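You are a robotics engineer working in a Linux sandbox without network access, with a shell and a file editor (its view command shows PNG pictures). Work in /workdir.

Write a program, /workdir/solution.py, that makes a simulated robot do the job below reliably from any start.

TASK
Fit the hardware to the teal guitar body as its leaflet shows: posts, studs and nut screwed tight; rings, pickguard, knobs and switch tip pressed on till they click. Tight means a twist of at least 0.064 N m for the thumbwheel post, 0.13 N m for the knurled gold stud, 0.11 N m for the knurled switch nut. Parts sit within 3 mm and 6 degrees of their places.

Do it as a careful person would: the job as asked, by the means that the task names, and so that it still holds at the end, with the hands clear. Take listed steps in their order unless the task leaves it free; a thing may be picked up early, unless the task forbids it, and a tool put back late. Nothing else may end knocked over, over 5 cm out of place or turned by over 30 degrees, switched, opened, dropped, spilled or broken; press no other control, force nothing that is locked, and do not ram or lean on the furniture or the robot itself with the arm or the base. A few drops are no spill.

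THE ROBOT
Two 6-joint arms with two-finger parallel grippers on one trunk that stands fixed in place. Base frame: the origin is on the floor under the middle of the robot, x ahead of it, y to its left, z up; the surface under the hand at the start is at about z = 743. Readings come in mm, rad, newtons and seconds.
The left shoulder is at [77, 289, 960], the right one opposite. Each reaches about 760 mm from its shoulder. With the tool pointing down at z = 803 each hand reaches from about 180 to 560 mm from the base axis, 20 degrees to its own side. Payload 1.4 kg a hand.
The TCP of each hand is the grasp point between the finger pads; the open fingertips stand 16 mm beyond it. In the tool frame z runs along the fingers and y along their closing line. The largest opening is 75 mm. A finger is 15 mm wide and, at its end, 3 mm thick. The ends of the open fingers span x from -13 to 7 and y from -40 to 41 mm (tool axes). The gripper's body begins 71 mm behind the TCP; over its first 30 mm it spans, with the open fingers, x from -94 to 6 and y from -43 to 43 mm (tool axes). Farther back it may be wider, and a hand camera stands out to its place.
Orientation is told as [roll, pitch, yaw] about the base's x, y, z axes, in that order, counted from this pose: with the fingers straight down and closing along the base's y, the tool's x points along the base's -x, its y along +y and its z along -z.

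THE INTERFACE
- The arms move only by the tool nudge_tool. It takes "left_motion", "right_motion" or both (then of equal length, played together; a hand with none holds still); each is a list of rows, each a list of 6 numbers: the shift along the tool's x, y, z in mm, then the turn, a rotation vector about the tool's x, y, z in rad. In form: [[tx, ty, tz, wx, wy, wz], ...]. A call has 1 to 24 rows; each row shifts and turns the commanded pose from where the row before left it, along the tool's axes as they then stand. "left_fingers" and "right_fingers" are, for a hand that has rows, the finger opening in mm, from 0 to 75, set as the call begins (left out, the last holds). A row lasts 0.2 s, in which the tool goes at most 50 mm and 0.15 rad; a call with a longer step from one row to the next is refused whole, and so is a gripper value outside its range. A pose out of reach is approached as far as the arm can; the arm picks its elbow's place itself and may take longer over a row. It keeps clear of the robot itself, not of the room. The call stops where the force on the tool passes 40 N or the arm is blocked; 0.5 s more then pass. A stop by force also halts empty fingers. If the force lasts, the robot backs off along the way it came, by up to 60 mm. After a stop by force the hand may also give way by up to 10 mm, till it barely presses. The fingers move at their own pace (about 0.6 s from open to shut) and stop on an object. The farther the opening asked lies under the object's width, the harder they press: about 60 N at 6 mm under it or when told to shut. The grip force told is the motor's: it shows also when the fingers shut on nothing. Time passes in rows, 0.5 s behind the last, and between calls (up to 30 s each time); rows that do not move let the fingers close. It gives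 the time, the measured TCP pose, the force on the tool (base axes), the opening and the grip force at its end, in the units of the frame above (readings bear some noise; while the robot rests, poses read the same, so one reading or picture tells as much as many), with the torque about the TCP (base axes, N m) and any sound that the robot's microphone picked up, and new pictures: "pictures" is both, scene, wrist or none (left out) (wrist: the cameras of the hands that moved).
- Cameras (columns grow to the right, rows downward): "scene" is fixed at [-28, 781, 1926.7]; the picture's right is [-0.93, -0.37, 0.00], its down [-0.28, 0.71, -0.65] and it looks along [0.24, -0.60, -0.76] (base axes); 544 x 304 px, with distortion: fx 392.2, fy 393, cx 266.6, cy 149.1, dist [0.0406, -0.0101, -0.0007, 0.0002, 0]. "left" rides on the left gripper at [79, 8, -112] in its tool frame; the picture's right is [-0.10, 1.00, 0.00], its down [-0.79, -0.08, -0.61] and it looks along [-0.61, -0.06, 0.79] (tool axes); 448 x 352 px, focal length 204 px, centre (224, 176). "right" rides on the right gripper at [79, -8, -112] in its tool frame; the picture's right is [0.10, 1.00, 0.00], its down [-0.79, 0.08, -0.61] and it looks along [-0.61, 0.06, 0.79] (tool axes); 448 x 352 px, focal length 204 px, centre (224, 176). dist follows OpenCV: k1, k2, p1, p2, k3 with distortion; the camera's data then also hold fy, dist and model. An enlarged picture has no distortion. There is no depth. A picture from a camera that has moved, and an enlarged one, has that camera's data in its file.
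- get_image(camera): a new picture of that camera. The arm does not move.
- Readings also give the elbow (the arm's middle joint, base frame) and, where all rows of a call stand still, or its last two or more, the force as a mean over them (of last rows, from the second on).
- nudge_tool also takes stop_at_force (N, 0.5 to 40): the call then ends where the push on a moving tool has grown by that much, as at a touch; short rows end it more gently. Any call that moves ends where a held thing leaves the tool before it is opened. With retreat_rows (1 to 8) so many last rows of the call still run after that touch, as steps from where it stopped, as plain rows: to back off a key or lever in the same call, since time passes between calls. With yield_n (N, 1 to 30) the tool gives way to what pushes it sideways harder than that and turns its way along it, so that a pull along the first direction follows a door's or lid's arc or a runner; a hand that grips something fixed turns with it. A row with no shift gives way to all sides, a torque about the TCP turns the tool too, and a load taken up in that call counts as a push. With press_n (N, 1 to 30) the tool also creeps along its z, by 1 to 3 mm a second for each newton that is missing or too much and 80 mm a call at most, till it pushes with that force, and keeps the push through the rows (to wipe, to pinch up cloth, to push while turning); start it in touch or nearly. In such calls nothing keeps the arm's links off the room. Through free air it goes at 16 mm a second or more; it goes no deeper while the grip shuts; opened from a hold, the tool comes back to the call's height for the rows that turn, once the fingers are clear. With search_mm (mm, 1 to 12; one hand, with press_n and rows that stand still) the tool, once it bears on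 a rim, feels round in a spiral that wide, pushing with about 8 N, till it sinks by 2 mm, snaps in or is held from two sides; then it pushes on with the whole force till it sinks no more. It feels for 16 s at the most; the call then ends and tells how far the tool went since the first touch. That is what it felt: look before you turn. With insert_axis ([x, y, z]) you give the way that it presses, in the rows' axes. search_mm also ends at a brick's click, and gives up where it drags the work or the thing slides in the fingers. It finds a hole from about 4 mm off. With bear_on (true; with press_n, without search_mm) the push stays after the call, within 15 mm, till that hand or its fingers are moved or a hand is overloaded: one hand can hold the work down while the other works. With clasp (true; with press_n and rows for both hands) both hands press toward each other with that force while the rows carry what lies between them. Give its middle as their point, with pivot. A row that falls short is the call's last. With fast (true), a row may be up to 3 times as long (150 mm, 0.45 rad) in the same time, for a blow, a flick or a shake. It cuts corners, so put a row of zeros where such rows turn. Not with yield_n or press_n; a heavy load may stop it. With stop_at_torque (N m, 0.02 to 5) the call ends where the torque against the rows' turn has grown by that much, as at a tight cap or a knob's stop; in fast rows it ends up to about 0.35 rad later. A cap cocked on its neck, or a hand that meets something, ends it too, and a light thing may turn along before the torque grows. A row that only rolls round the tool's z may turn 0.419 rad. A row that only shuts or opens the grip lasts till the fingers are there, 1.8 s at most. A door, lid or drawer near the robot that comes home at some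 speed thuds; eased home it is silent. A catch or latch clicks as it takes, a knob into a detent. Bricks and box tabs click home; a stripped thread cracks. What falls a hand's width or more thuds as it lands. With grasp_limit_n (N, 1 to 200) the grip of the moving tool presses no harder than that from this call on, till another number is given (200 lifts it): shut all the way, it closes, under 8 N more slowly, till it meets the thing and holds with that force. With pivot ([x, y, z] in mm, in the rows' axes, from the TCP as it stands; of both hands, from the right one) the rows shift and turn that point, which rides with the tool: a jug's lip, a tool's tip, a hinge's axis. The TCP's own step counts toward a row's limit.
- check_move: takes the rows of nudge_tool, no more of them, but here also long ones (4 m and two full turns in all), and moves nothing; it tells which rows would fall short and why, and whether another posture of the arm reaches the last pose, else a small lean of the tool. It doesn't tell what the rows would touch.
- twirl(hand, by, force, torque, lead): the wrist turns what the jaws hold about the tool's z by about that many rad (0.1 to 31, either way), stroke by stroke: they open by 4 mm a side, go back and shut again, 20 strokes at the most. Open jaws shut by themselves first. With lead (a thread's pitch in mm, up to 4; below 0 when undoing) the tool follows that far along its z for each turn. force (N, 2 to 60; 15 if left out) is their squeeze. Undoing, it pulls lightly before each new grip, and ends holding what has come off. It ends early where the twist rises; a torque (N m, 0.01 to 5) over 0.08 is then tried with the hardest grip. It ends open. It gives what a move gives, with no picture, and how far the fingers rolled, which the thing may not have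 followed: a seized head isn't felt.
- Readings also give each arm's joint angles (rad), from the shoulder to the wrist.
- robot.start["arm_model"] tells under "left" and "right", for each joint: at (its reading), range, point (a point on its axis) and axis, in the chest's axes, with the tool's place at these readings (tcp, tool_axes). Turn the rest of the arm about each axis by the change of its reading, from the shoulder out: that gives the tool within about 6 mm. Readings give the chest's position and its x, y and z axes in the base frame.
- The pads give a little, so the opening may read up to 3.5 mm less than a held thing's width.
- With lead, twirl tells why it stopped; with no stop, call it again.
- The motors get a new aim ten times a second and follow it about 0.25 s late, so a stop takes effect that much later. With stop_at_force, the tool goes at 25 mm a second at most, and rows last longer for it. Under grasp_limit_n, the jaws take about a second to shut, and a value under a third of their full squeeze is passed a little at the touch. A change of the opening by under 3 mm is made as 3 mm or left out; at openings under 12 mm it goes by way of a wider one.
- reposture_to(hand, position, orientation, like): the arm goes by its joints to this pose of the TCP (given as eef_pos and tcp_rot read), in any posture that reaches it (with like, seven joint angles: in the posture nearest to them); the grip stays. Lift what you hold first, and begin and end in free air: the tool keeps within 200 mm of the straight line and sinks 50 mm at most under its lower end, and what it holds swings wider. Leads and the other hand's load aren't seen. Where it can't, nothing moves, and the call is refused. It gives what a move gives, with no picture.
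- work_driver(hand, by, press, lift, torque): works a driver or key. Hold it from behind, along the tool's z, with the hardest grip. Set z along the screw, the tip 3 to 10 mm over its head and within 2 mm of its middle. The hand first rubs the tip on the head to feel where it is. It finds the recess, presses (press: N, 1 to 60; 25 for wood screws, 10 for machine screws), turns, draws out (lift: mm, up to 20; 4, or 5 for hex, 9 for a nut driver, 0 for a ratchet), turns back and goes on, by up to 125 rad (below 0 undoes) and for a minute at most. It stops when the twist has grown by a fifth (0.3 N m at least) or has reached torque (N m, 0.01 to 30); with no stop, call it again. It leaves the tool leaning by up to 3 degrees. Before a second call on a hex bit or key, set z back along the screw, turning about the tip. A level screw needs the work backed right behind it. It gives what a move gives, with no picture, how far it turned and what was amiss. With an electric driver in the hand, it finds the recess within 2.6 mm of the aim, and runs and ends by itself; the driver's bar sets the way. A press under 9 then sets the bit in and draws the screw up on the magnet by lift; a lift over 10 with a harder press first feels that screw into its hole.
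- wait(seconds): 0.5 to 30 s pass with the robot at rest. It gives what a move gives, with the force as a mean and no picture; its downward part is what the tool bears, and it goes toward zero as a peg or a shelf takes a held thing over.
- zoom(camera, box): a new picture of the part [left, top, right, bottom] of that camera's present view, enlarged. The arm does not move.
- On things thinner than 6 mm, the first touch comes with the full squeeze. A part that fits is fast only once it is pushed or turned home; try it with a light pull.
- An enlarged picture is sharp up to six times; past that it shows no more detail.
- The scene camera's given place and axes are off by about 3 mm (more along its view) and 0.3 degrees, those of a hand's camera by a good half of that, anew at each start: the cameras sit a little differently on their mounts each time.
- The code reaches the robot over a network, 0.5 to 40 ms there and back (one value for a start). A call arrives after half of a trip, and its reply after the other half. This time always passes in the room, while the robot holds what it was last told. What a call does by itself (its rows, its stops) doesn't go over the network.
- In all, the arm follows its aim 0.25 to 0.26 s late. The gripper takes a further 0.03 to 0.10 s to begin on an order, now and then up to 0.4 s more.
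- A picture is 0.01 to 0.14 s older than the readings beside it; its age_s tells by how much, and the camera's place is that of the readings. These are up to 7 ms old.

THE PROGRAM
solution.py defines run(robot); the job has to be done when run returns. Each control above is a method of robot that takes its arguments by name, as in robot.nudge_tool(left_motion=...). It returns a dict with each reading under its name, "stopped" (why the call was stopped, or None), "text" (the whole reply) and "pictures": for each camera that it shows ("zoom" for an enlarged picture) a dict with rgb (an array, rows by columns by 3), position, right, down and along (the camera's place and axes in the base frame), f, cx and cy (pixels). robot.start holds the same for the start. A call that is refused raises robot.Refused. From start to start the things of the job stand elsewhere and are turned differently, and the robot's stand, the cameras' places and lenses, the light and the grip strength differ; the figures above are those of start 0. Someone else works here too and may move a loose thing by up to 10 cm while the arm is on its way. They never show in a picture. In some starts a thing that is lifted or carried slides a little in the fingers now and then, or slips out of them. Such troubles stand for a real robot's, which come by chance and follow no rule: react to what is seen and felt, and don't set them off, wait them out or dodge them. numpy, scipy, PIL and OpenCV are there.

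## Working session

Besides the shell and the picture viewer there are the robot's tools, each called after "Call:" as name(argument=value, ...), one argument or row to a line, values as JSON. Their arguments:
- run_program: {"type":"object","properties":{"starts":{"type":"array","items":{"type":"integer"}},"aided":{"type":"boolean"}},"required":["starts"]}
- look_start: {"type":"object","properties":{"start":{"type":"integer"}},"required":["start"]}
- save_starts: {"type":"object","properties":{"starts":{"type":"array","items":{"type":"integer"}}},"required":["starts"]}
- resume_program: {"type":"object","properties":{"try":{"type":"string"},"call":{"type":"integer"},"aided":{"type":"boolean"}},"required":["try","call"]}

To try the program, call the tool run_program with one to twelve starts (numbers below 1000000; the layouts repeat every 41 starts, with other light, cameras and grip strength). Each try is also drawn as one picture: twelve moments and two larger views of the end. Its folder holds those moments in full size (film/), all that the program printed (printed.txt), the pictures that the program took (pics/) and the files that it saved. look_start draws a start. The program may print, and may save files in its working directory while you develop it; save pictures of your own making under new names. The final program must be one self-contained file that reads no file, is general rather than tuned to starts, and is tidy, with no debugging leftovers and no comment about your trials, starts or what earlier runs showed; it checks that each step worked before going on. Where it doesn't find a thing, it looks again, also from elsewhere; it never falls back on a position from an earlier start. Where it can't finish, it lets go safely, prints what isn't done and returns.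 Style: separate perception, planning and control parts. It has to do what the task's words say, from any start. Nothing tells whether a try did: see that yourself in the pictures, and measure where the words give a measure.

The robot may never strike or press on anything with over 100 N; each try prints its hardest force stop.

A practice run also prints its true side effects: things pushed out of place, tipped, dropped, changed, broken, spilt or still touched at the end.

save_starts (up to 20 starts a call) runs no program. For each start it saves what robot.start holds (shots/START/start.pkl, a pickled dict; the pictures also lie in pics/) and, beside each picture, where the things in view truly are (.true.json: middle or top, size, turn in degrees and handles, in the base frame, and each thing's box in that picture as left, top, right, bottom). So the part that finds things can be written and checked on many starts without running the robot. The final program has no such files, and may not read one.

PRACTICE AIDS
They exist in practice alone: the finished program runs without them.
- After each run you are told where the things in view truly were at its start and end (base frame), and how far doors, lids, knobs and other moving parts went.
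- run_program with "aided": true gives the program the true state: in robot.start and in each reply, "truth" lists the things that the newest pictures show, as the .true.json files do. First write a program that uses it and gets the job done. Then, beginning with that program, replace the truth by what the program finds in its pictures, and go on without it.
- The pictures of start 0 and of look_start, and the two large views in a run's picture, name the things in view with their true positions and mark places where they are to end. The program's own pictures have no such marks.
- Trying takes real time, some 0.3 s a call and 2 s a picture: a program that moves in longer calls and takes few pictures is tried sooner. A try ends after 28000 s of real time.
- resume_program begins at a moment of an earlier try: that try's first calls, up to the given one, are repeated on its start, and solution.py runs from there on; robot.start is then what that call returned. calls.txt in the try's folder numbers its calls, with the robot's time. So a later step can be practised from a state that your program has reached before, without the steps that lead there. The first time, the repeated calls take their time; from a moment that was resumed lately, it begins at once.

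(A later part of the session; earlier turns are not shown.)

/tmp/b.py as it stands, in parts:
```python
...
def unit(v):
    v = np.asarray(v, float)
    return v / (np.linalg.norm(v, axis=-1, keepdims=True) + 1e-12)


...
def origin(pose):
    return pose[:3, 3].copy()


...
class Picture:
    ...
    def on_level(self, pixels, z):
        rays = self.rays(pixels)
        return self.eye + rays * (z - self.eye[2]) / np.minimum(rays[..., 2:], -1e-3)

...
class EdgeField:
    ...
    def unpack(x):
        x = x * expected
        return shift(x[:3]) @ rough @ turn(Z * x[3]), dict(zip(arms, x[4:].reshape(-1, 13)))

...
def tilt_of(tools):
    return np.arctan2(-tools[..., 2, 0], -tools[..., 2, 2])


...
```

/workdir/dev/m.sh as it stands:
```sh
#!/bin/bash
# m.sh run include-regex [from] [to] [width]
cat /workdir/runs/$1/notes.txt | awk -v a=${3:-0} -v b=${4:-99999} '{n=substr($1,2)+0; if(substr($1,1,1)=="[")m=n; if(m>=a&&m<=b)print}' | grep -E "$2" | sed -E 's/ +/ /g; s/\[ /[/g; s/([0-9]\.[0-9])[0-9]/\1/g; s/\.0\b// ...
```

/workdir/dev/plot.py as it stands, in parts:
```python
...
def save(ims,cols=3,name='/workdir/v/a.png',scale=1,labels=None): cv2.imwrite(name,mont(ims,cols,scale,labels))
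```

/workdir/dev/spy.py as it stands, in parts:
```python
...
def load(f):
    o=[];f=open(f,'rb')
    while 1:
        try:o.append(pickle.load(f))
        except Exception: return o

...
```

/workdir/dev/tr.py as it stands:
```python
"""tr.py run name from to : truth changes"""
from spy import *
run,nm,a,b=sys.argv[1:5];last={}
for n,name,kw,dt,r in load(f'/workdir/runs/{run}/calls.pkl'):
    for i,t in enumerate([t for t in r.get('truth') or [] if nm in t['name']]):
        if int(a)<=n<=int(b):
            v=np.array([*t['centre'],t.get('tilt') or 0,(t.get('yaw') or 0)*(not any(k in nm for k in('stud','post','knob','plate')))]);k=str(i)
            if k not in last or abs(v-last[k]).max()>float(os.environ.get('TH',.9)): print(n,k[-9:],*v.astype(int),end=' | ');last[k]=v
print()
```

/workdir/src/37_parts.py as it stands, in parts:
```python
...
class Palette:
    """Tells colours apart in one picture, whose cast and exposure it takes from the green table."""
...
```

View /workdir/v/a.png

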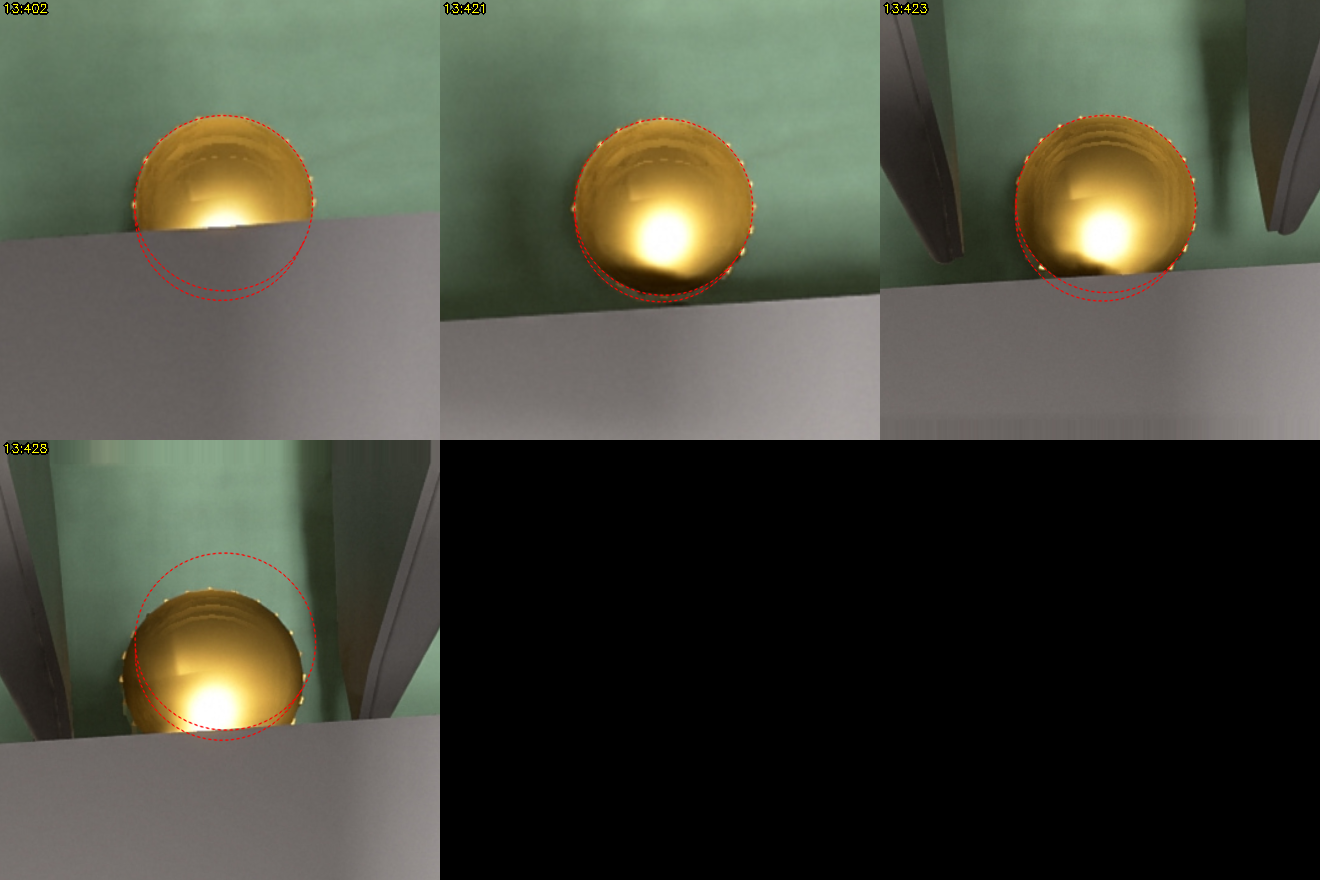

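```bash
cd /workdir/dev; cat pick.py | head -c 2500; ls ../runs/035_start13 | head -20; cat > d101.py <<'E'
from spy import *
P=load('/workdir/runs/035_start13/pics.pkl')
print([(d['n'],d['tag']) for d in P if d['tag'] in('survey','again') or 395<d['n']<450])
print(P[0].keys())
E
python d101.py | head -c 1500
```

```text
"""pick.py W run:n[:R] ... : nearest kept picture at or before call n; R = half-size mm (0 = whole)"""
from spy import *; from plot import *
W=int(sys.argv[1]);ims=[];lab=[];C={}
for a in sys.argv[2:]:
    run,n,*R=a.split(':');run=run if '_' in run else os.environ['RUN']+'_start'+run
    D=C.setdefault(run,None) or load(f'/workdir/runs/{run}/pics.pkl');C[run]=D
    d=[d for d in D if d['n']<=int(n) and (R==['0'] or 'kind' in d)][-1];p=unpack(d['pic']);it=[]
    if 'kind' in d:
        sh=KINDS[d['kind']].shape;r=float(R[0]) if R else sh.radius*1.1+9;it=[(sh,d['pose'])]
        if r: p=p.toward(apply(d['pose'],sh.middle),r,2*r/W)
    elif d['tag']=='body': it=[(BODY,d['pose'])]
    ims.append(draw(p,[] if os.environ.get('RAW') else it,k=W/p.size[0]));lab.append('%s:%d'%(run.split('start')[1],d['n']))
save(ims,max(1,min(len(ims),1500//W)),labels=lab)
calls.pkl
calls.txt
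film
film.png
notes.txt
pics
pics.pkl
printed.txt
solution.py
state_1005.pkl
state_1052.pkl
state_1128.pkl
state_1175.pkl
state_1222.pkl
state_128.pkl
state_1289.pkl
state_1332.pkl
state_1378.pkl
state_1416.pkl
state_1463.pkl
[(60, 'survey'), (71, 'survey'), (82, 'survey'), (93, 'survey'), (106, 'survey'), (117, 'survey'), (128, 'survey'), (396, 'body'), (399, 'body'), (399, 'seated'), (402, 'part'), (414, 'part'), (418, 'body'), (418, 'seated'), (421, 'part'), (423, 'part'), (428, 'part'), (440, 'part'), (444, 'body'), (444, 'seated')]
dict_keys(['tag', 'n', 'pic', 'G', 'side'])
```

```bash
cd /workdir/dev; RUN=035 python pick.py 700 13:93:0 13:128:0 2:93:0 11:93:0 && echo ok
```

```text
ok
```

View /workdir/v/a.png

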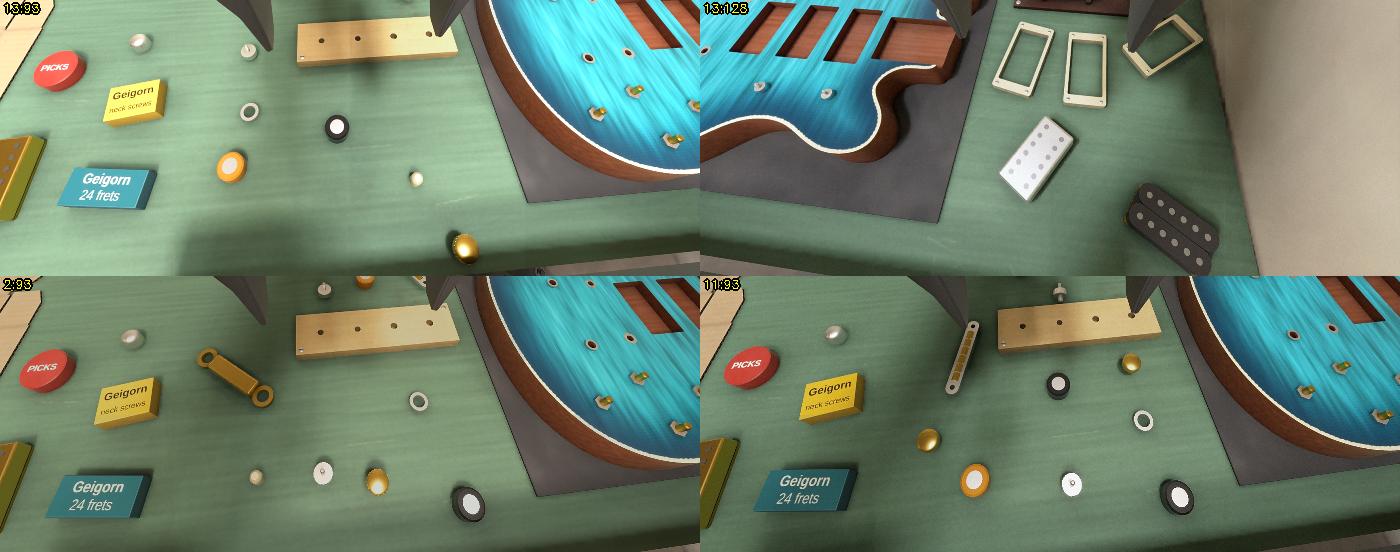

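```bash
cd /workdir/dev; cat > d101.py <<'E'
from spy import *; from plot import *
P=load('/workdir/runs/035_start13/pics.pkl')
A=[];b=[];ims=[]
for d in P:
    if d['n'] in (402,421,423,428) and d['tag']=='part':
        p=unpack(d['pic']);g=Palette(p)(p.rgb)[...,GREEN]>.3
        rgb=np.float32(p.rgb);grey=(rgb[...,0]>rgb[...,1]-2)&(rgb[...,2]>rgb[...,1]-8)
        pts=[]
        for c in (8,p.size[0]-8):
            col=grey[:,c];r=len(col)-np.argmin(cv2.blur(np.float32(col[::-1,None]),(1,5))[:,0]>.5);pts.append((c,r))
        q=p.on_level(np.array(pts,float),750);n=unit(np.cross(q[0]-p.eye,q[1]-p.eye));A.append(n);b.append(n@p.eye)
        print(d['n'],'eye',p.eye,'tcp',origin(d['tool']),'tilt',tilt_of(d['tool']),'x',d['tool'][:3,0],q,n);ims.append(p.rgb)
A=np.array(A);b=np.array(b);print(np.linalg.svd(A)[1:]);print(np.linalg.lstsq(A[:,[0,2]],b-A[:,1]*190,rcond=None)[0])
E
python d101.py | head -c 2500; ls ../runs/035_start13/film
```

```text
402 eye [153.92 201.72 948.81] tcp [193.2  191.52 816.37] tilt -0.32328235658298626 x [-0.95  0.    0.32] [[227.97 135.66 750.  ]
 [236.55 235.22 750.  ]] [ 0.93 -0.08  0.37]
421 eye [161.72 200.83 951.62] tcp [192.14 190.39 816.88] tilt -0.39007079941859946 x [-0.92 -0.    0.38] [[224.77 136.72 750.  ]
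 [232.22 234.69 750.  ]] [ 0.95 -0.07  0.32]
423 eye [161.83 201.45 924.15] tcp [192.29 190.93 789.43] tilt -0.38995574383368176 x [-0.92 -0.    0.38] [[200.48 157.01 750.  ]
 [205.67 220.05 750.  ]] [ 0.97 -0.08  0.24]
428 eye [162.04 201.53 909.8 ] tcp [191.1  191.16 774.76] tilt -0.3997687675387951 x [-0.92  0.    0.39] [[200.41 157.11 750.  ]
 [202.11 219.67 750.  ]] [ 0.97 -0.03  0.24]
(array([2.  , 0.12, 0.04]), array([[-0.95,  0.06, -0.29],
       [ 0.3 ,  0.2 , -0.93],
       [ 0.  ,  0.98,  0.21]]))
[151.71 960.95]
00_0s.png
01_48s.png
02_98s.png
03_202s.png
04_326s.png
05_504s.png
06_775s.png
07_960s.png
08_1182s.png
09_1458s.png
10_1800s.png
11_2213s.png
```

```bash
cd /workdir/dev; cat > d101.py <<'E'
from spy import *; from plot import *
P=load('/workdir/runs/035_start13/pics.pkl')
ims=[]
for d in P:
    if d['n'] in (402,421,423,428) and d['tag']=='part':
        p=unpack(d['pic']);ims.append(cv2.resize(p.rgb,(448,352)));print(p.size)
im=cv2.imread('/workdir/runs/035_start13/film/05_504s.png')[...,::-1];print(im.shape);ims.append(cv2.resize(im,(448,352)))
save(ims,3)
E
python d101.py | head -c 2500
```

```text
[448 352]
[448 352]
[448 352]
[448 352]
(400, 640, 3)
```

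View /workdir/v/a.png

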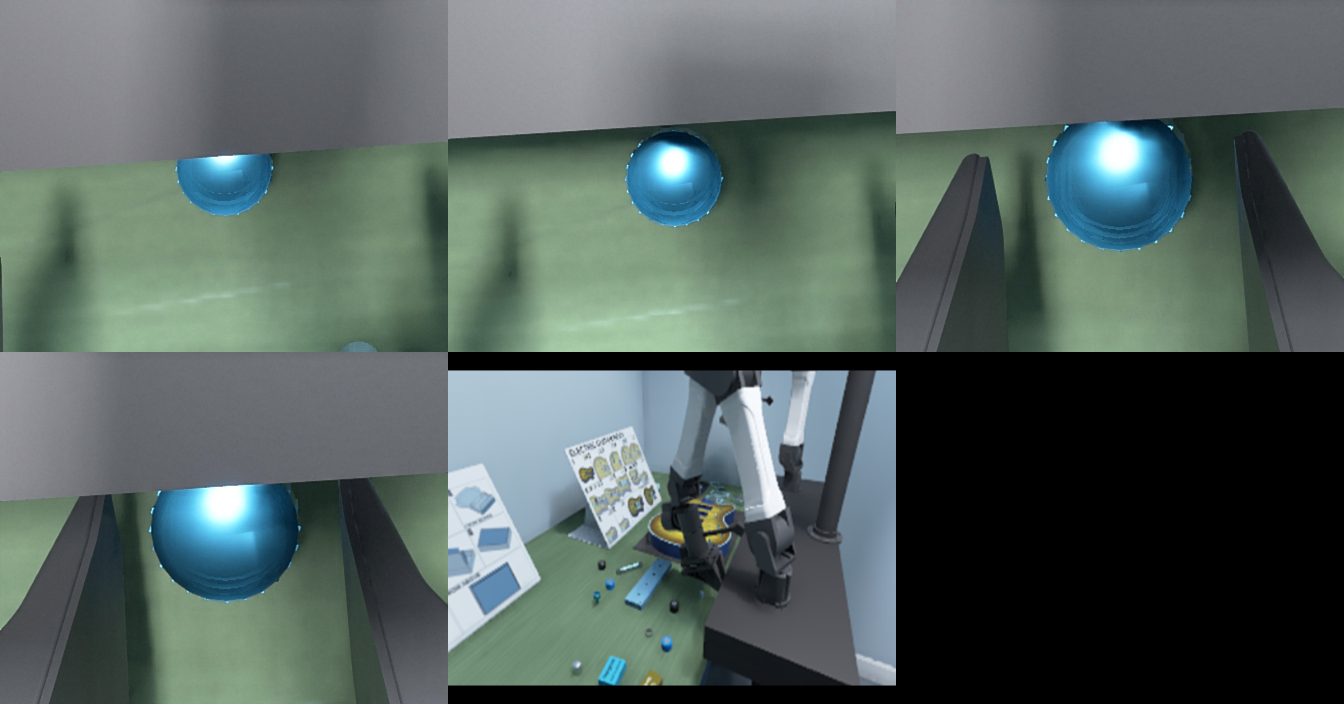

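```bash
cd /workdir/dev; cat > d101.py <<'E'
from spy import *; from plot import *
P=load('/workdir/runs/035_start13/pics.pkl')
A=[];b=[];E={402:[(0,171),(448,142)],421:[(0,138),(448,111)],423:[(0,132),(448,108)],428:[(0,148),(448,121)]}
for d in P:
    if d['n'] in E and d['tag']=='part':
        p=unpack(d['pic'])
        q=p.on_level(np.array(E[d['n']],float),750);n=unit(np.cross(q[0]-p.eye,q[1]-p.eye));A.append(n);b.append(n@p.eye)
        print(d['n'],'eye',p.eye,[p.on_level(np.array(E[d['n']],float),z)[:,0] for z in (780,800,820,840,860)])
E
python d101.py | head -c 2500; cat ../src/10_geometry.py | sed -n '/^class Solid/,$p' | head -c 12000
```

```text
402 eye [153.92 201.72 948.81] [array([181.11, 183.38]), array([177.89, 179.89]), array([174.67, 176.4 ]), array([171.45, 172.91]), array([168.22, 169.42])]
421 eye [161.72 200.83 951.62] [array([174.31, 176.42]), array([172.84, 174.71]), array([171.38, 173.  ]), array([169.91, 171.28]), array([168.44, 169.57])]
423 eye [161.83 201.45 924.15] [array([177.11, 178.64]), array([174.99, 176.31]), array([172.87, 173.98]), array([170.75, 171.64]), array([168.63, 169.31])]
428 eye [162.04 201.53 909.8 ] [array([178.51, 179.96]), array([175.97, 177.2 ]), array([173.44, 174.44]), array([170.9 , 171.68]), array([168.36, 168.92])]
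class Solid:
    """The convex hull of some points."""

    def __init__(self, corners, planes=None):
        self.corners = np.asarray(corners, float)
        self.planes = np.unique(ConvexHull(self.corners).equations.round(5), axis=0) if planes is None else planes
        self.middle = (self.corners.min(0) + self.corners.max(0)) / 2
        self.radius = np.linalg.norm(self.corners - self.middle, axis=1).max()

    def moved(self, pose):
        return Solid(apply(pose, self.corners), self.planes @ inverse(pose))

    def gap(self, points):
        """A lower bound of each point's distance from the solid, negative within."""
        return (points @ self.planes[:, :3].T + self.planes[:, 3]).max(1)

    def hides(self, points, eye, grow=-0.12):
        rays = unit(points - eye)
        sight = self.middle - eye
        near = np.flatnonzero(sight @ sight - (rays @ sight) ** 2 < (self.radius + abs(grow)) ** 2)
        start = points[near] @ self.planes[:, :3].T + self.planes[:, 3] - grow
        rate = -rays[near] @ self.planes[:, :3].T + 1e-9
        meet = -start / rate
        enter = np.where(rate < 0, meet, 0).max(1, initial=0)
        leave = np.where(rate > 0, meet, np.inf).min(1, initial=np.inf)
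        hidden = np.zeros(len(points), bool)
        hidden[near] = enter < np.minimum(leave, np.linalg.norm(points[near] - eye, axis=1))
        return hidden


class Shape:
    """What a thing looks like and the room it takes, in its own frame."""

    def __init__(self, pitch=1.0):
        self.pitch = pitch
        self.edges = np.zeros((0, 15))   # point, tangent, normals of the two faces, crease or not, length, brighter side
        self.patches = np.zeros((0, 7))  # point, normal, colour
        self.solids = []

    def lines(self, starts, ends, first, second, crease, brighter=0):
        size = np.linalg.norm(ends - starts, axis=1)
        count = np.where(size > 0.02, np.ceil(size / self.pitch + 0.013), 0).astype(int)
        index = np.repeat(np.arange(len(size)), count)
        share = np.concatenate([(np.arange(n) + 0.5) / max(n, 1) for n in count])[:, None]
        first, second = np.broadcast_to(first, starts.shape), np.broadcast_to(second, starts.shape)
        rows = np.c_[starts[index] + share * (ends - starts)[index], unit(ends - starts)[index], first[index],
                     second[index], np.broadcast_to(crease, size.shape)[index], size[index] / count[index],
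                     np.full(len(index), brighter)]
        self.edges = np.vstack([self.edges, rows])
        return self

    def mark(self, outline, z, facing=1, closed=True, brighter=0):
        """A line on a level face: the rim of a hole, or of a patch that is brighter to its left (1) or right (-1)."""
        ring = np.c_[outline, np.full(len(outline), z)]
        last = None if closed else -1
        return self.lines(ring[:last], np.roll(ring, -1, 0)[:last], facing * Z, facing * Z, 1, brighter)

    def paint(self, points, z, colour, normal=Z):
        points = np.atleast_2d(points)
        ones = np.ones((len(points), 1))
        self.patches = np.vstack([self.patches, np.c_[points, z * ones, normal * ones, colour * ones]])
        return self

    def block(self, outline, low, high):
        """A solid that shows no edges of its own."""
        self.solids.append(Solid([[*p, z] for p in outline for z in (low, high)]))
        return self

    def loft(self, outline, profile, colour=None, solid=True):
        """An outline swept through (inset, height) pairs, from below; a clockwise outline makes a hole."""
        side = unit((np.roll(outline, -1, 0) - outline) @ [[0, -1], [1, 0]])
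        before = np.roll(side, 1, 0)
        mitre = (side + before) / (1 + (side * before).sum(1))[:, None]
        rings = [np.c_[outline - inset * mitre, np.full(len(outline), z)] for inset, z in profile]
        faces = [unit(np.c_[side * (z1 - z0), np.full(len(side), i1 - i0)])
                 for (i0, z0), (i1, z1) in zip(profile, profile[1:])]
        for ring, under, over in zip(rings, [-Z] + faces, faces + [Z]):
            self.lines(ring, np.roll(ring, -1, 0), under, over, (under * over).sum(1) < 0.84)
        for low, high, face in zip(rings, rings[1:], faces):
            self.lines(low, high, face, np.roll(face, 1, 0), (face * np.roll(face, 1, 0)).sum(1) < 0.6)
            if colour is not None and high[0, 2] - low[0, 2] > 4:
                middle = (low + high + np.roll(low + high, -1, 0)) / 4
                self.paint(middle[::2, :2], middle[0, 2], colour, face[::2])
        if solid:
            self.solids.append(Solid(np.vstack(rings)))
        return self

    def lathe(self, profile, colour=None, x=0.0, y=0.0):
        """A convex body of revolution through (radius, height) pairs."""
        widest = max(r for r, _ in profile)
        return self.loft(circle(widest, x, y, 48 if widest > 4.4 else 24), [(widest - r, z) for r, z in profile], colour)

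    def add(self, other, pose):
        spin = pose[:3, :3].T
        e, p = other.edges, other.patches
        self.edges = np.vstack([self.edges, np.c_[apply(pose, e[:, :3]), e[:, 3:6] @ spin, e[:, 6:9] @ spin,
                                                  e[:, 9:12] @ spin, e[:, 12:]]])
        self.patches = np.vstack([self.patches, np.c_[apply(pose, p[:, :3]), p[:, 3:6] @ spin, p[:, 6]]])
        self.solids += other.placed(pose)
        return self

    def placed(self, pose):
        return [s.moved(pose) for s in self.solids]

    @cached_property
    def corners(self):
        points = np.vstack([s.corners for s in self.solids])
        return points[ConvexHull(points).vertices]

    @cached_property
    def middle(self):
        return (self.corners.min(0) + self.corners.max(0)) / 2

    @cached_property
    def radius(self):
        return float(np.linalg.norm(self.corners - self.middle, axis=1).max())

    def unhidden(self, rows, pose, eye, screens):
        own_eye = apply(inverse(pose), eye)
        for solid in self.solids:
            rows = rows[~solid.hides(rows[:, :3], own_eye)]
        if screens:
            sight = apply(pose, self.middle) - eye
            others, radii = np.array([s.middle for s in screens]) - eye, np.array([s.radius for s in screens])
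            aside = np.linalg.norm(np.cross(others, unit(sight)), axis=1)
            spread = 1.2 * np.linalg.norm(rows[:, :3] - self.middle, axis=1).max(initial=0) / length(sight)
            for k in np.flatnonzero(aside < radii + 1 + spread * np.linalg.norm(others, axis=1)):
                rows = rows[~screens[k].hides(apply(pose, rows[:, :3]), eye, 0.6)]
        return rows

    def outline_from(self, pose, eye, screens=(), wanted=None):
        """Points, tangents, lengths and brighter sides of the edges that an eye sees."""
        e = self.edges
        look = unit(apply(inverse(pose), eye) - e[:, :3])
        first, second = (look * e[:, 6:9]).sum(1), (look * e[:, 9:12]).sum(1)
        e = e[(first * second < 0) | ((e[:, 12] > 0) & (np.minimum(first, second) > 0))]
        if wanted is not None:
            e = e[wanted(apply(pose, e[:, :3]))]
        e = self.unhidden(e, pose, eye, screens)
        return apply(pose, e[:, :3]), e[:, 3:6] @ pose[:3, :3].T, e[:, 13], e[:, 14]

    def patches_from(self, pose, eye, screens=()):
        """Points and colours of the patches that an eye sees."""
        p = self.patches
        p = p[(unit(apply(inverse(pose), eye) - p[:, :3]) * p[:, 3:6]).sum(1) > 0.3]
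        p = self.unhidden(p, pose, eye, screens)
        return apply(pose, p[:, :3]), p[:, 6].astype(int)
```

```bash
cd /workdir/dev; python tr.py 035_start14 "humb" 1200 1300 | head -c 900; ./m.sh 035_start14 'TROUBLE|plan |drag|=====|FAILED|assigned|attitude| part ' 1205 1420 170 | head -c 6000; RUN=035 python pick.py 700 14:1245:0 14:1262:0 17:2500:0 3:128:0 && echo ok
```

```text
1200 0 359 -653 751 0 24 | 1200 1 339 -462 751 0 70 | 1200 2 469 -170 784 0 -90 | 1200 3 507 -124 791 0 77 | 1200 4 433 -124 791 0 -58 | 1215 1 341 -463 767 0 70 | 1217 1 422 -414 761 90 -46 | 
[1205 1325s] attitude [(0, 0.8, 152), (0, 0.8, 146), (1.6, 0.5, -10), (3.1, 0.8, 90)]
[1205 1325s] part sup 0.8 hue 1 merit 0.8 moved [-1.5 1.1 0.8] lean 0 z 738.6
[1205 1325s] plan silver humbucker n 1 total 0 pick 0 put 0 right tilt 0 0 from [329.2 -465.6 749.9] to 0 [461.1 -226.6 772.7] mins [inf 0.] [inf 0.]
[1208 1328s] part sup 0.8 hue 1 merit 0.8 moved [0 0.1 -0.2] lean 0 z 738.4
[1213 1331s] part sup 0.8 hue 1 merit 0.8 moved [0.2 0.2 0.1] lean 0 z 738.6
[1217 1337s] TROUBLE the right arm: stopped in row 11 (right hand): the held thing left the tool; the commanded pose is now the measured one [('fit_part', 109), ('set_in'
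[1225 1347s] attitude [(0.1, 0.3, -98), (0, 0.1, -106), (1.6, 0.3, -37), (3, 0.6, -11)]
[1225 1347s] part sup 0.6 hue 0.6 merit 0.5 moved [23.3 -11.7 -28.7] lean 2.9 z 802.3
[1225 1347s] plan silver humbucker n 103 total inf pick inf put inf left tilt -0.1 3.1 from [467.3 -335.4 791.2] to 0 [463 -227 772.6] mins [inf 0.] [inf 0.]
[1225 1347s] drag silver humbucker -1 [-46.6 46.7 0. ] tilt 3 side 0 [-25.3 27.1 3.4]
[1228 1353s] attitude [(3, 0.3, -32), (2.9, 0.3, -42), (1.6, 0.1, -93), (0, 0.2, -108)]
[1228 1353s] part sup 0.3 hue 0.6 merit 0.3 moved [-4.6 -11.7 12.9 ] lean 2.9 z 815.2
[1228 1353s] TROUBLE the silver humbucker is not where it was [('fit_part', 109), ('set_in', 85), ('fetch', 135), ('draw_nearer', 121), ('approach', 45), ('sight_part', 2
[1234 1361s] attitude [(3, 0.5, -17), (3, 0.5, -17), (1.6, 0.3, -52), (0, 0.3, -101)]
[1234 1361s] part sup 0.5 hue 0.6 merit 0.4 moved [-0.1 -0.4 5.3] lean 3 z 807.6
[1256 1374s] assigned silver humbucker 0.7 [459.5 -285.9 796] 2.9
[1256 1374s] plan silver humbucker n 103 total inf pick inf put inf left tilt 0.2 3.1 from [459.5 -285.9 796] to 0 [463.1 -227.2 772.5 ] mins [inf 0.2] [inf 0.]
[1256 1374s] drag silver humbucker -1 [-48.9 -44.2 0. ] tilt 3 side 0 [-25.1 -29 4.3 ]
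[1259 1394s] attitude [(2.9, 0.7, 19), (2.9, 0.7, 36), (1.6, 0.3, -35), (0, 0.4, -64)]
[1259 1394s] part sup 0.7 hue 0.6 merit 0.6 moved [2.6 3.2 -11.7] lean 2.9 z 795.2
[1259 1394s] drag silver humbucker -1 [-48.6 -44.6 0. ] tilt 3 side -0 [-24.6 -28.7 3.3]
[1263 1399s] attitude [(3, 0.6, 25), (3, 0.5, 12), (1.7, 0.3, -49), (0, 0.4, -50)]
[1263 1399s] part sup 0.6 hue 0.6 merit 0.4 moved [0 -0.6 -3.4 ] lean 2.9 z 791.9
[1278 1411s] assigned silver humbucker 0.7 [459.8 -285.2 791.8 ] 2.8
[1278 1411s] plan silver humbucker n 103 total inf pick inf put inf left tilt 0.3 3.1 from [459.8 -285.2 791.8 ] to 0 [463.1 -227.2 772.5 ] mins [inf 0] [inf 0.]
[1278 1411s] drag silver humbucker -0.8 [-52 40.6 0. ] tilt 3.1 side -0 [23.6 -34.9 4.3]
[1281 1423s] attitude [(2.9, 0.5, 5), (2.9, 0.6, 21), (1.6, 0.3, -60), (0, 0.5, -46)]
[1281 1423s] part sup 0.6 hue 0.6 merit 0.5 moved [0.7 -11.4 -8.9] lean 2.9 z 793.8
[1281 1423s] drag silver humbucker -0.8 [-50.1 -42.9 0. ] tilt 2.7 side -0 [-27 -29.6 7]
[1285 1431s] attitude [(3, 0.2, -62), (3, 0.3, -75), (1.6, 0.3, -50), (0, 0.2, -119)]
[1285 1431s] part sup 0.3 hue 0.6 merit 0.3 moved [-3.3 6.9 14.2] lean 1.6 z 797.7
[1285 1431s] TROUBLE the silver humbucker is not where it was [('fit_part', 109), ('set_in', 85), ('fetch', 135), ('draw_nearer', 125), ('sight_part', 29), ('adopt', 18)]
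[1293 1442s] attitude [(3.1, 0.9, 82), (3, 0.7, 5), (1.6, 0.4, -26), (0, 0.4, -59)]
[1293 1442s] part sup 0.9 hue 0.6 merit 0.8 moved [-0.2 13.5 -4] lean 3 z 790.3
[1293 1442s] plan silver humbucker n 103 total inf pick inf put inf left tilt -0 3.1 from [460.2 -283.3 779.1] to 0 [462.9 -227.3 772.8] mins [inf 0.1] [inf 0.]
[1293 1442s] drag silver humbucker -1 [-48.6 -44.5 0. ] tilt 2.8 side 0 [-24.8 -26.2 2.8]
[1296 1448s] attitude [(3.1, 0.8, 79), (2.8, 0.6, 8), (1.6, 0.3, -34), (0, 0.4, -50)]
[1296 1448s] part sup 0.8 hue 0.6 merit 0.7 moved [-0 0.8 -1.4] lean 3.1 z 788.8
[1296 1448s] drag silver humbucker -1 [-48.5 -44.6 0. ] tilt 2.8 side -0 [-24.4 -26 2.3]
[1300 1453s] attitude [(3.1, 0.8, 72), (3.1, 0.4, -10), (1.6, 0.3, -36), (0, 0.3, -67)]
[1300 1453s] part sup 0.8 hue 0.6 merit 0.7 moved [-0.8 0.1 -1.1] lean 3.1 z 787.7
[1315 1465s] assigned silver humbucker 0.7 [459.9 -285.1 792.1 ] 2.7
[1315 1465s] plan silver humbucker n 103 total inf pick inf put inf left tilt 0.3 3.1 from [459.9 -285.1 792.1 ] to 0 [462.9 -227.3 772.8] mins [inf 0] [inf 0.]
[1315 1465s] drag silver humbucker -1 [-48.8 -44.3 0. ] tilt 3 side 0 [-24.3 -31.2 3.8]
[1318 1474s] attitude [(2.9, 0.6, 17), (2.8, 0.6, 10), (1.6, 0.4, -32), (0, 0.1, -107)]
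[1318 1474s] part sup 0.6 hue 0.6 merit 0.5 moved [2.6 2.7 -6.8] lean 2.8 z 796
[1318 1474s] drag silver humbucker -1 [-48.5 -44.6 0. ] tilt 3.1 side 0 [-25 -29.6 3.7]
[1322 1479s] attitude [(3, 0.6, 22), (3, 0.5, 13), (1.6, 0.4, -29), (0, 0.4, -53)]
[1322 1479s] part sup 0.6 hue 0.6 merit 0.5 moved [-0.4 -0.1 -3.1] lean 2.9 z 793.1
[1337 1491s] assigned silver humbucker 0.7 [460 -285.4 791.3] 2.8
[1337 1491s] plan silver humbucker n 103 total inf pick inf put inf left tilt 0.3 3.1 from [460 -285.4 791.3] to 0 [462.9 -227.3 772.8] mins [inf 0] [inf 0.]
[1337 1491s] drag silver humbucker -0.8 [-51.9 40.6 0. ] tilt 3.1 side -0 [23.7 -34.9 4.5]
[1340 1502s] attitude [(2.8, 0.5, 2), (2.9, 0.5, 18), (1.6, 0.3, -58), (0, 0.4, -60)]
[1340 1502s] part sup 0.5 hue 0.6 merit 0.5 moved [-0.3 -13.1 8.5 ] lean 2.8 z 810.7
[1340 1502s] drag silver humbucker -0.8 [-50.6 42.3 0. ] tilt 2.7 side 0 [26.2 -30.9 7.1]
[1344 1507s] attitude [(2.9, 0.6, 18), (3, 0.5, -12), (1.5, 0.4, -8), (0, 0.5, -41)]
[1344 1507s] part sup 0.6 hue 0.6 merit 0.5 moved [0.1 0.8 -7.1] lean 2.9 z 803.6
[1370 1531s] assigned silver humbucker 0.7 [453.6 -358.6 794.2 ] 3
[1370 1531s] plan silver humbucker n 103 total inf pick inf put inf left tilt -0 3.1 from [453.6 -358.6 794.2 ] to 0 [462.9 -227.3 772.8] mins [inf 0.3] [inf 0.]
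[1370 1531s] drag silver humbucker -3.4 [-65.2 9.7 0. ] tilt 2.9 side 0.1 [-30.3 -4.3 7]
[1373 1548s] attitude [(3.1, 0.6, 32), (3.1, 0.7, 37), (1.6, 0.5, 9), (0, 0.4, -52)]
[1373 1548s] part sup 0.7 hue 0.6 merit 0.6 mook
```

View /workdir/v/a.png

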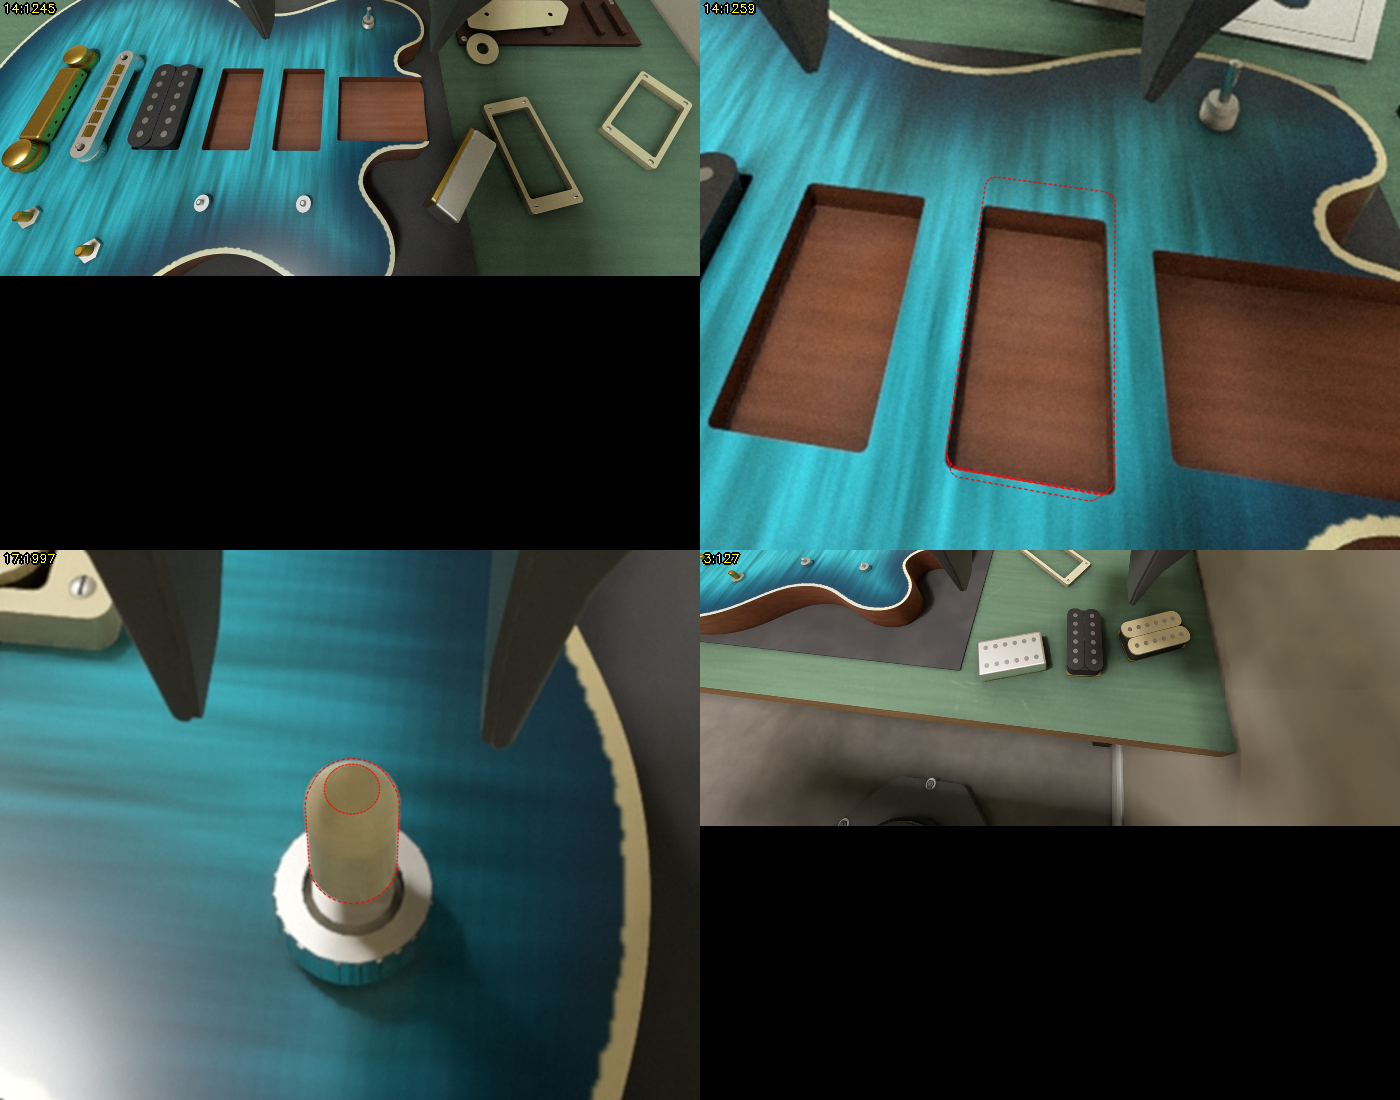

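```bash
cd /workdir/dev; TH=3 python tr.py 035_start17 "plate" 0 3000 | head -c 500; ./m.sh 035_start17 'TROUBLE|plan switch pl|drag|===== 17|FAILED' 0 3000 150 | head -c 1500; echo; ./m.sh 035_start3 'TROUBLE|plan pickup|drag|=====|FAILED' 1150 1700 150 | head -c 3500; TH=8 python tr.py 035_start3 "ring" 1300 2700 | tr '|' '\n' | awk '$3>560' | tr '\n' '|' | head -c 900
```

```text
1 0 566 -459 752 40 0 | 1337 0 565 -459 751 35 0 | 1338 0 565 -459 747 0 0 | 1613 0 559 -458 747 0 0 | 
[1095 1274s] TROUBLE the right arm: stopped in row 4 (right hand): the held thing left the tool; the commanded pose is now the measured one [('fit_par
[1239 1398s] drag pickup ring -2.3 [-64.6 13.3 0. ] tilt 0.6 side 0.5 [-6.5 -4.1 2.7]
[1243 1406s] drag pickup ring -1.9 [-64.6 13 0. ] tilt 0.6 side 0.6 [-0.7 -5.6 2]
[1598 1774s] ===== 17 switch plate
[1598 1774s] plan switch plate n 80 total 13 pick 5.1 put 3.5 right tilt 0.3 0.9 from [582.4 -450 748] to 79 [510. -312. 785] mins [inf 3.8] [inf 0.]
[1604 1789s] drag switch plate 1 [-25. 7.1 0. ] tilt 0.3 side -0.3 [37.8 -9.5 0.5]
[1607 1796s] drag switch plate 1.7 [-25 7.1 0. ] tilt 0.3 side -0.3 [37.8 -9.4 0.5]
[1626 1812s] drag switch plate 4.9 [-24.9 7.2 0. ] tilt 0.4 side 0 [37.4 -11 1.6]
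[1629 1817s] drag switch plate 1.7 [-24.9 7.1 0. ] tilt 0.3 side -0.3 [37.4 -10.9 0.5]
[1648 1836s] drag switch plate inf [-24.9 7.2 0. ] tilt 0.2 side -0.2 [0 -0 3.3]
[1648 1836s] TROUBLE the hands have no way to move the switch plate [('fit_part', 109), ('set_in', 85), ('fetch', 135), ('draw_nearer', 121), ('plan_d
[1654 1847s] drag switch plate inf [-24.9 7.2 0. ] tilt 0.3 side -0.3 [-0. -0. 3]
[1654 1847s] TROUBLE the hands have no way to move the switch plate [('fit_part', 109), ('set_in', 85), ('fetch', 135), ('draw_nearer', 121), ('plan_d
[1660 1858s] drag switch plate inf [-24.9 7.2 0. ] tilt 0.3 side -0.3 [-0. -0. 3]
[1660 1858s] TROUBLE the hands have no way to move the switch plate [('fit_part', 109), ('set_in', 85), ('fetch',
[1199 1461s] ===== 8 cream humbucker
[1243 1500s] ===== 9 pickup ring
[1243 1500s] plan pickup ring n 1 total 2.7 pick 0.2 put 2.5 right tilt 0.2 0.2 from [460.3 -312. 742.6] to 0 [464.4 25.9 785.1] mins [inf 0.] [1.3 2.
[1246 1506s] plan pickup ring n 1 total 2.8 pick 0.2 put 2.5 right tilt 0.2 0.2 from [458.2 -311.9 743.4] to 0 [464.4 25.9 785.1] mins [inf 0.] [1.3 2
[1293 1547s] ===== 10 pickup ring
[1293 1547s] plan pickup ring n 37 total inf pick inf put inf left tilt -3.1 -3.1 from [686.8 -307.1 742.7] to 0 [464.7 -27. 785.7] mins [inf 5.1] [2.
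[1293 1547s] drag pickup ring -2.9 [-46. -0. 0.] tilt 0.4 side 0.4 [9.7 -4 2.3]
[1296 1555s] drag pickup ring -2.8 [-46. 0.1 0. ] tilt 0.6 side 0 [6.9 -5.1 5. ]
[1315 1574s] plan pickup ring n 37 total inf pick inf put inf left tilt -3.1 -3.1 from [658.4 -309.9 742.8 ] to 0 [464.7 -27. 785.7] mins [inf 4.5] [2
[1315 1574s] drag pickup ring -2.2 [-26. 0.1 0. ] tilt 0.3 side 0.3 [9.5 -3.7 2.4]
[1318 1582s] drag pickup ring -2.1 [-26. 0 0. ] tilt 0.4 side -0.3 [9.6 -3.8 3.5]
[1338 1603s] plan pickup ring n 37 total inf pick inf put inf left tilt -3.1 -3.1 from [647.4 -309.9 744] to 0 [464.7 -27. 785.7] mins [inf 4.3] [2.5 
[1338 1603s] drag pickup ring -1.5 [-24.3 9 0. ] tilt 0.3 side 0.2 [9 0.4 2.4]
[1341 1612s] drag pickup ring -0.7 [-19.8 16.8 0. ] tilt 0.3 side 0.3 [7 5.5 2]
[1360 1628s] plan pickup ring n 37 total inf pick inf put inf left tilt -3.1 -3.1 from [641.4 -301.5 743.7] to 0 [464.7 -27. 785.7] mins [inf 4.2] [2.
[1360 1628s] drag pickup ring -0.7 [-19.9 16.6 0. ] tilt 0.3 side 0.3 [7.5 6.5 2.5]
[1363 1636s] drag pickup ring -0.1 [-26. -0.2 0. ] tilt 0.3 side 0.3 [6.4 -3.6 2]
[1382 1654s] plan pickup ring n 37 total inf pick inf put inf left tilt 3.1 -3.1 from [634.6 -297.9 744] to 0 [464.7 -27. 785.7] mins [inf 4.2] [2.5 1
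[1382 1654s] drag pickup ring -0.6 [-19.9 16.6 0. ] tilt 0.3 side 0.2 [-6.4 -10.5 2.4]
[1385 1662s] drag pickup ring -0 [-26. -0.2 0. ] tilt 0.3 side 0.3 [-3 1.3 2]
[1404 1680s] plan pickup ring n 37 total inf pick inf put inf left tilt 3.1 -3.1 from [633.3 -296.6 743] to 0 [464.7 -27. 785.7] mins [inf 4.2] [2.5 1
[1404 1680s] drag pickup ring -0.6 [-20. 16.6 0. ] tilt 0.3 side 0.2 [-6.9 -11.2 2.4]
[1407 1688s] drag pickup ring 0.1 [-26. -0.2 0. ] tilt 0.3 side 0.3 [-0 0.5 2]
[1426 1706s] plan pickup ring n 37 total inf pick inf put inf left tilt 3.1 -3.1 from [633.1 -297 743.6] to 0 [464.7 -27. 785.7] mins [inf 4.2] [2.5 1
[1426 1706s] drag pickup ring -0.6 [-19.9 16.6 0. ] tilt 0.3 side 0.2 [-6.9 -11.2 2.5 ]
[1429 1714s] drag pickup ring 0.1 [-26. -0.2 0. ] tilt 0.3 side 0.3 [-0 0.5 2]
[1448 1731s] TROUBLE the pickup ring does not get to its place [('fit_part', 109), ('set_in', 85), ('fetch', 144)]
[1466 1753s] plan pickup ring n 37 total inf pick inf put inf left tilt 3.1 3.1 from [632.6 -296.4 743.9] to 0 [467.3 -31.8 786.2] mins [inf 4.2] [2.8
[1466 1753s] drag pickup ring -0.6 [-20 16.6 0. ] tilt 0.3 side 0.2 [-6.9 -11.2 2.3]
[1469 1761s] drag pickup ring 0.1 [-26. -0.2 0. ] tilt 0.3 side 0.3 [-0 0.5 2]
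[1488 1778s] plan pickup ring n 37 total inf pick inf put inf left tilt 3.1 3.1 from [633.9 -296.5 744] to 0 [467.3 -31.8 786.2] mins [inf 4.2] [2.8 1
[1488 1778s] drag pickup ring -0.6 [-20. 16.6 0. ] tilt 0.3 side 0.2 [-6.9 -11.2 2.5]
[1491 1786s] drag pickup ring 0.1 [-26. -0.2 0. ] tilt 0.3 side 0.3 [-0 0.5 2]
[1510 1803s] plan pickup ring n 37 total inf pick inf put inf left tilt 3.1 3.1 from [633 -296.3 743.3] to 0 [467.3 -31.8 786.2] mins [inf 4.2]1300 0 697 -297 744 0 161 | 1302 0 669 -297 744 0 162 | 1325 0 657 -297 744 0 163 | 1369 0 644 -286 744 0 176 | 2630 0 641 -286 758 0 180 |
```

```bash
cd /workdir/dev; RUN=035 python pick.py 700 17:1604:0 17:1648:0 17:1654:0 17:117:0 && echo ok;  ./m.sh 035_start17 '.' 1598 1655 150 | grep -v settle| head -c 3000
```

```text
ok
[1598 1774s] body sup 0.8 moved [0.1 -0.8 0.1] [-0.1 0.1 -0]
[1598 1774s] seated 0.8 [-0.2 0.4 0.7 0.3 0.2 -0]
[1598 1774s] part sup 0.8 hue 0.9 merit 0.8 moved [-0 -0 0.5] lean 0 z 789
[1598 1774s] at [-0.2 0.3 0.7 -0.2 -0.1 0.2] F [0.5 -0.3 -0.9] open 41
[1598 1774s] CHECKPOINT done 16 1598
[1598 1774s] ===== 17 switch plate
[1598 1774s] plan switch plate n 80 total 13 pick 5.1 put 3.5 right tilt 0.3 0.9 from [582.4 -450 748] to 79 [510. -312. 785] mins [inf 3.8] [inf 0.]
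[1604 1789s] attitude [(0.7, 0.2, -38), (0, 0.9, 73)]
[1604 1789s] part sup 0.9 hue 1 merit 0.9 moved [-2.3 1.4 0. ] lean 0 z 746.5
[1604 1789s] drag switch plate 1 [-25. 7.1 0. ] tilt 0.3 side -0.3 [37.8 -9.5 0.5]
[1607 1796s] attitude [(0, 0.8, 45), (0, 0.8, 48)]
[1607 1796s] part sup 0.8 hue 0.9 merit 0.8 moved [-1.6 1 -1.2] lean 0 z 745.2
[1607 1796s] drag switch plate 1.7 [-25 7.1 0. ] tilt 0.3 side -0.3 [37.8 -9.4 0.5]
[1611 1800s] attitude [(0, 0.8, 60), (0, 0.8, 60)]
[1611 1800s] part sup 0.8 hue 1 merit 0.8 moved [0.9 0 1.6] lean 0 z 746.9
[1626 1812s] assigned switch plate 0.8 [573.5 -448.7 747.6] 0
[1626 1812s] drag switch plate 4.9 [-24.9 7.2 0. ] tilt 0.4 side 0 [37.4 -11 1.6]
[1629 1817s] attitude [(0, 0.9, 69), (0, 0.9, 69)]
[1629 1817s] part sup 0.9 hue 1 merit 0.9 moved [0.7 1.3 0.7] lean 0 z 746.8
[1629 1817s] drag switch plate 1.7 [-24.9 7.1 0. ] tilt 0.3 side -0.3 [37.4 -10.9 0.5]
[1633 1824s] attitude [(0, 0.8, 57), (0, 0.8, 57)]
[1633 1824s] part sup 0.8 hue 1 merit 0.8 moved [-1. 0.4 -1.4] lean 0 z 745.4
[1648 1836s] assigned switch plate 0.8 [570 -448.6 748] 0
[1648 1836s] drag switch plate inf [-24.9 7.2 0. ] tilt 0.2 side -0.2 [0 -0 3.3]
[1648 1836s] TROUBLE the hands have no way to move the switch plate [('fit_part', 109), ('set_in', 85), ('fetch', 135), ('draw_nearer', 121), ('plan_d
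[1651 1842s] body again 0.6 [0.1 3.8 -0.9 0.6 0.4 0.2]
[1654 1847s] attitude [(0, 0.9, 72), (0, 0.9, 72)]
[1654 1847s] part sup 0.9 hue 1 merit 0.9 moved [0 1 0.9] lean 0 z 747.5
[1654 1847s] drag switch plate inf [-24.9 7.2 0. ] tilt 0.3 side -0.3 [-0. -0. 3]
[1654 1847s] TROUBLE the hands have no way to move the switch plate [('fit_part', 109), ('set_in', 85), ('fetch', 135), ('draw_nearer', 121), ('plan_d
```

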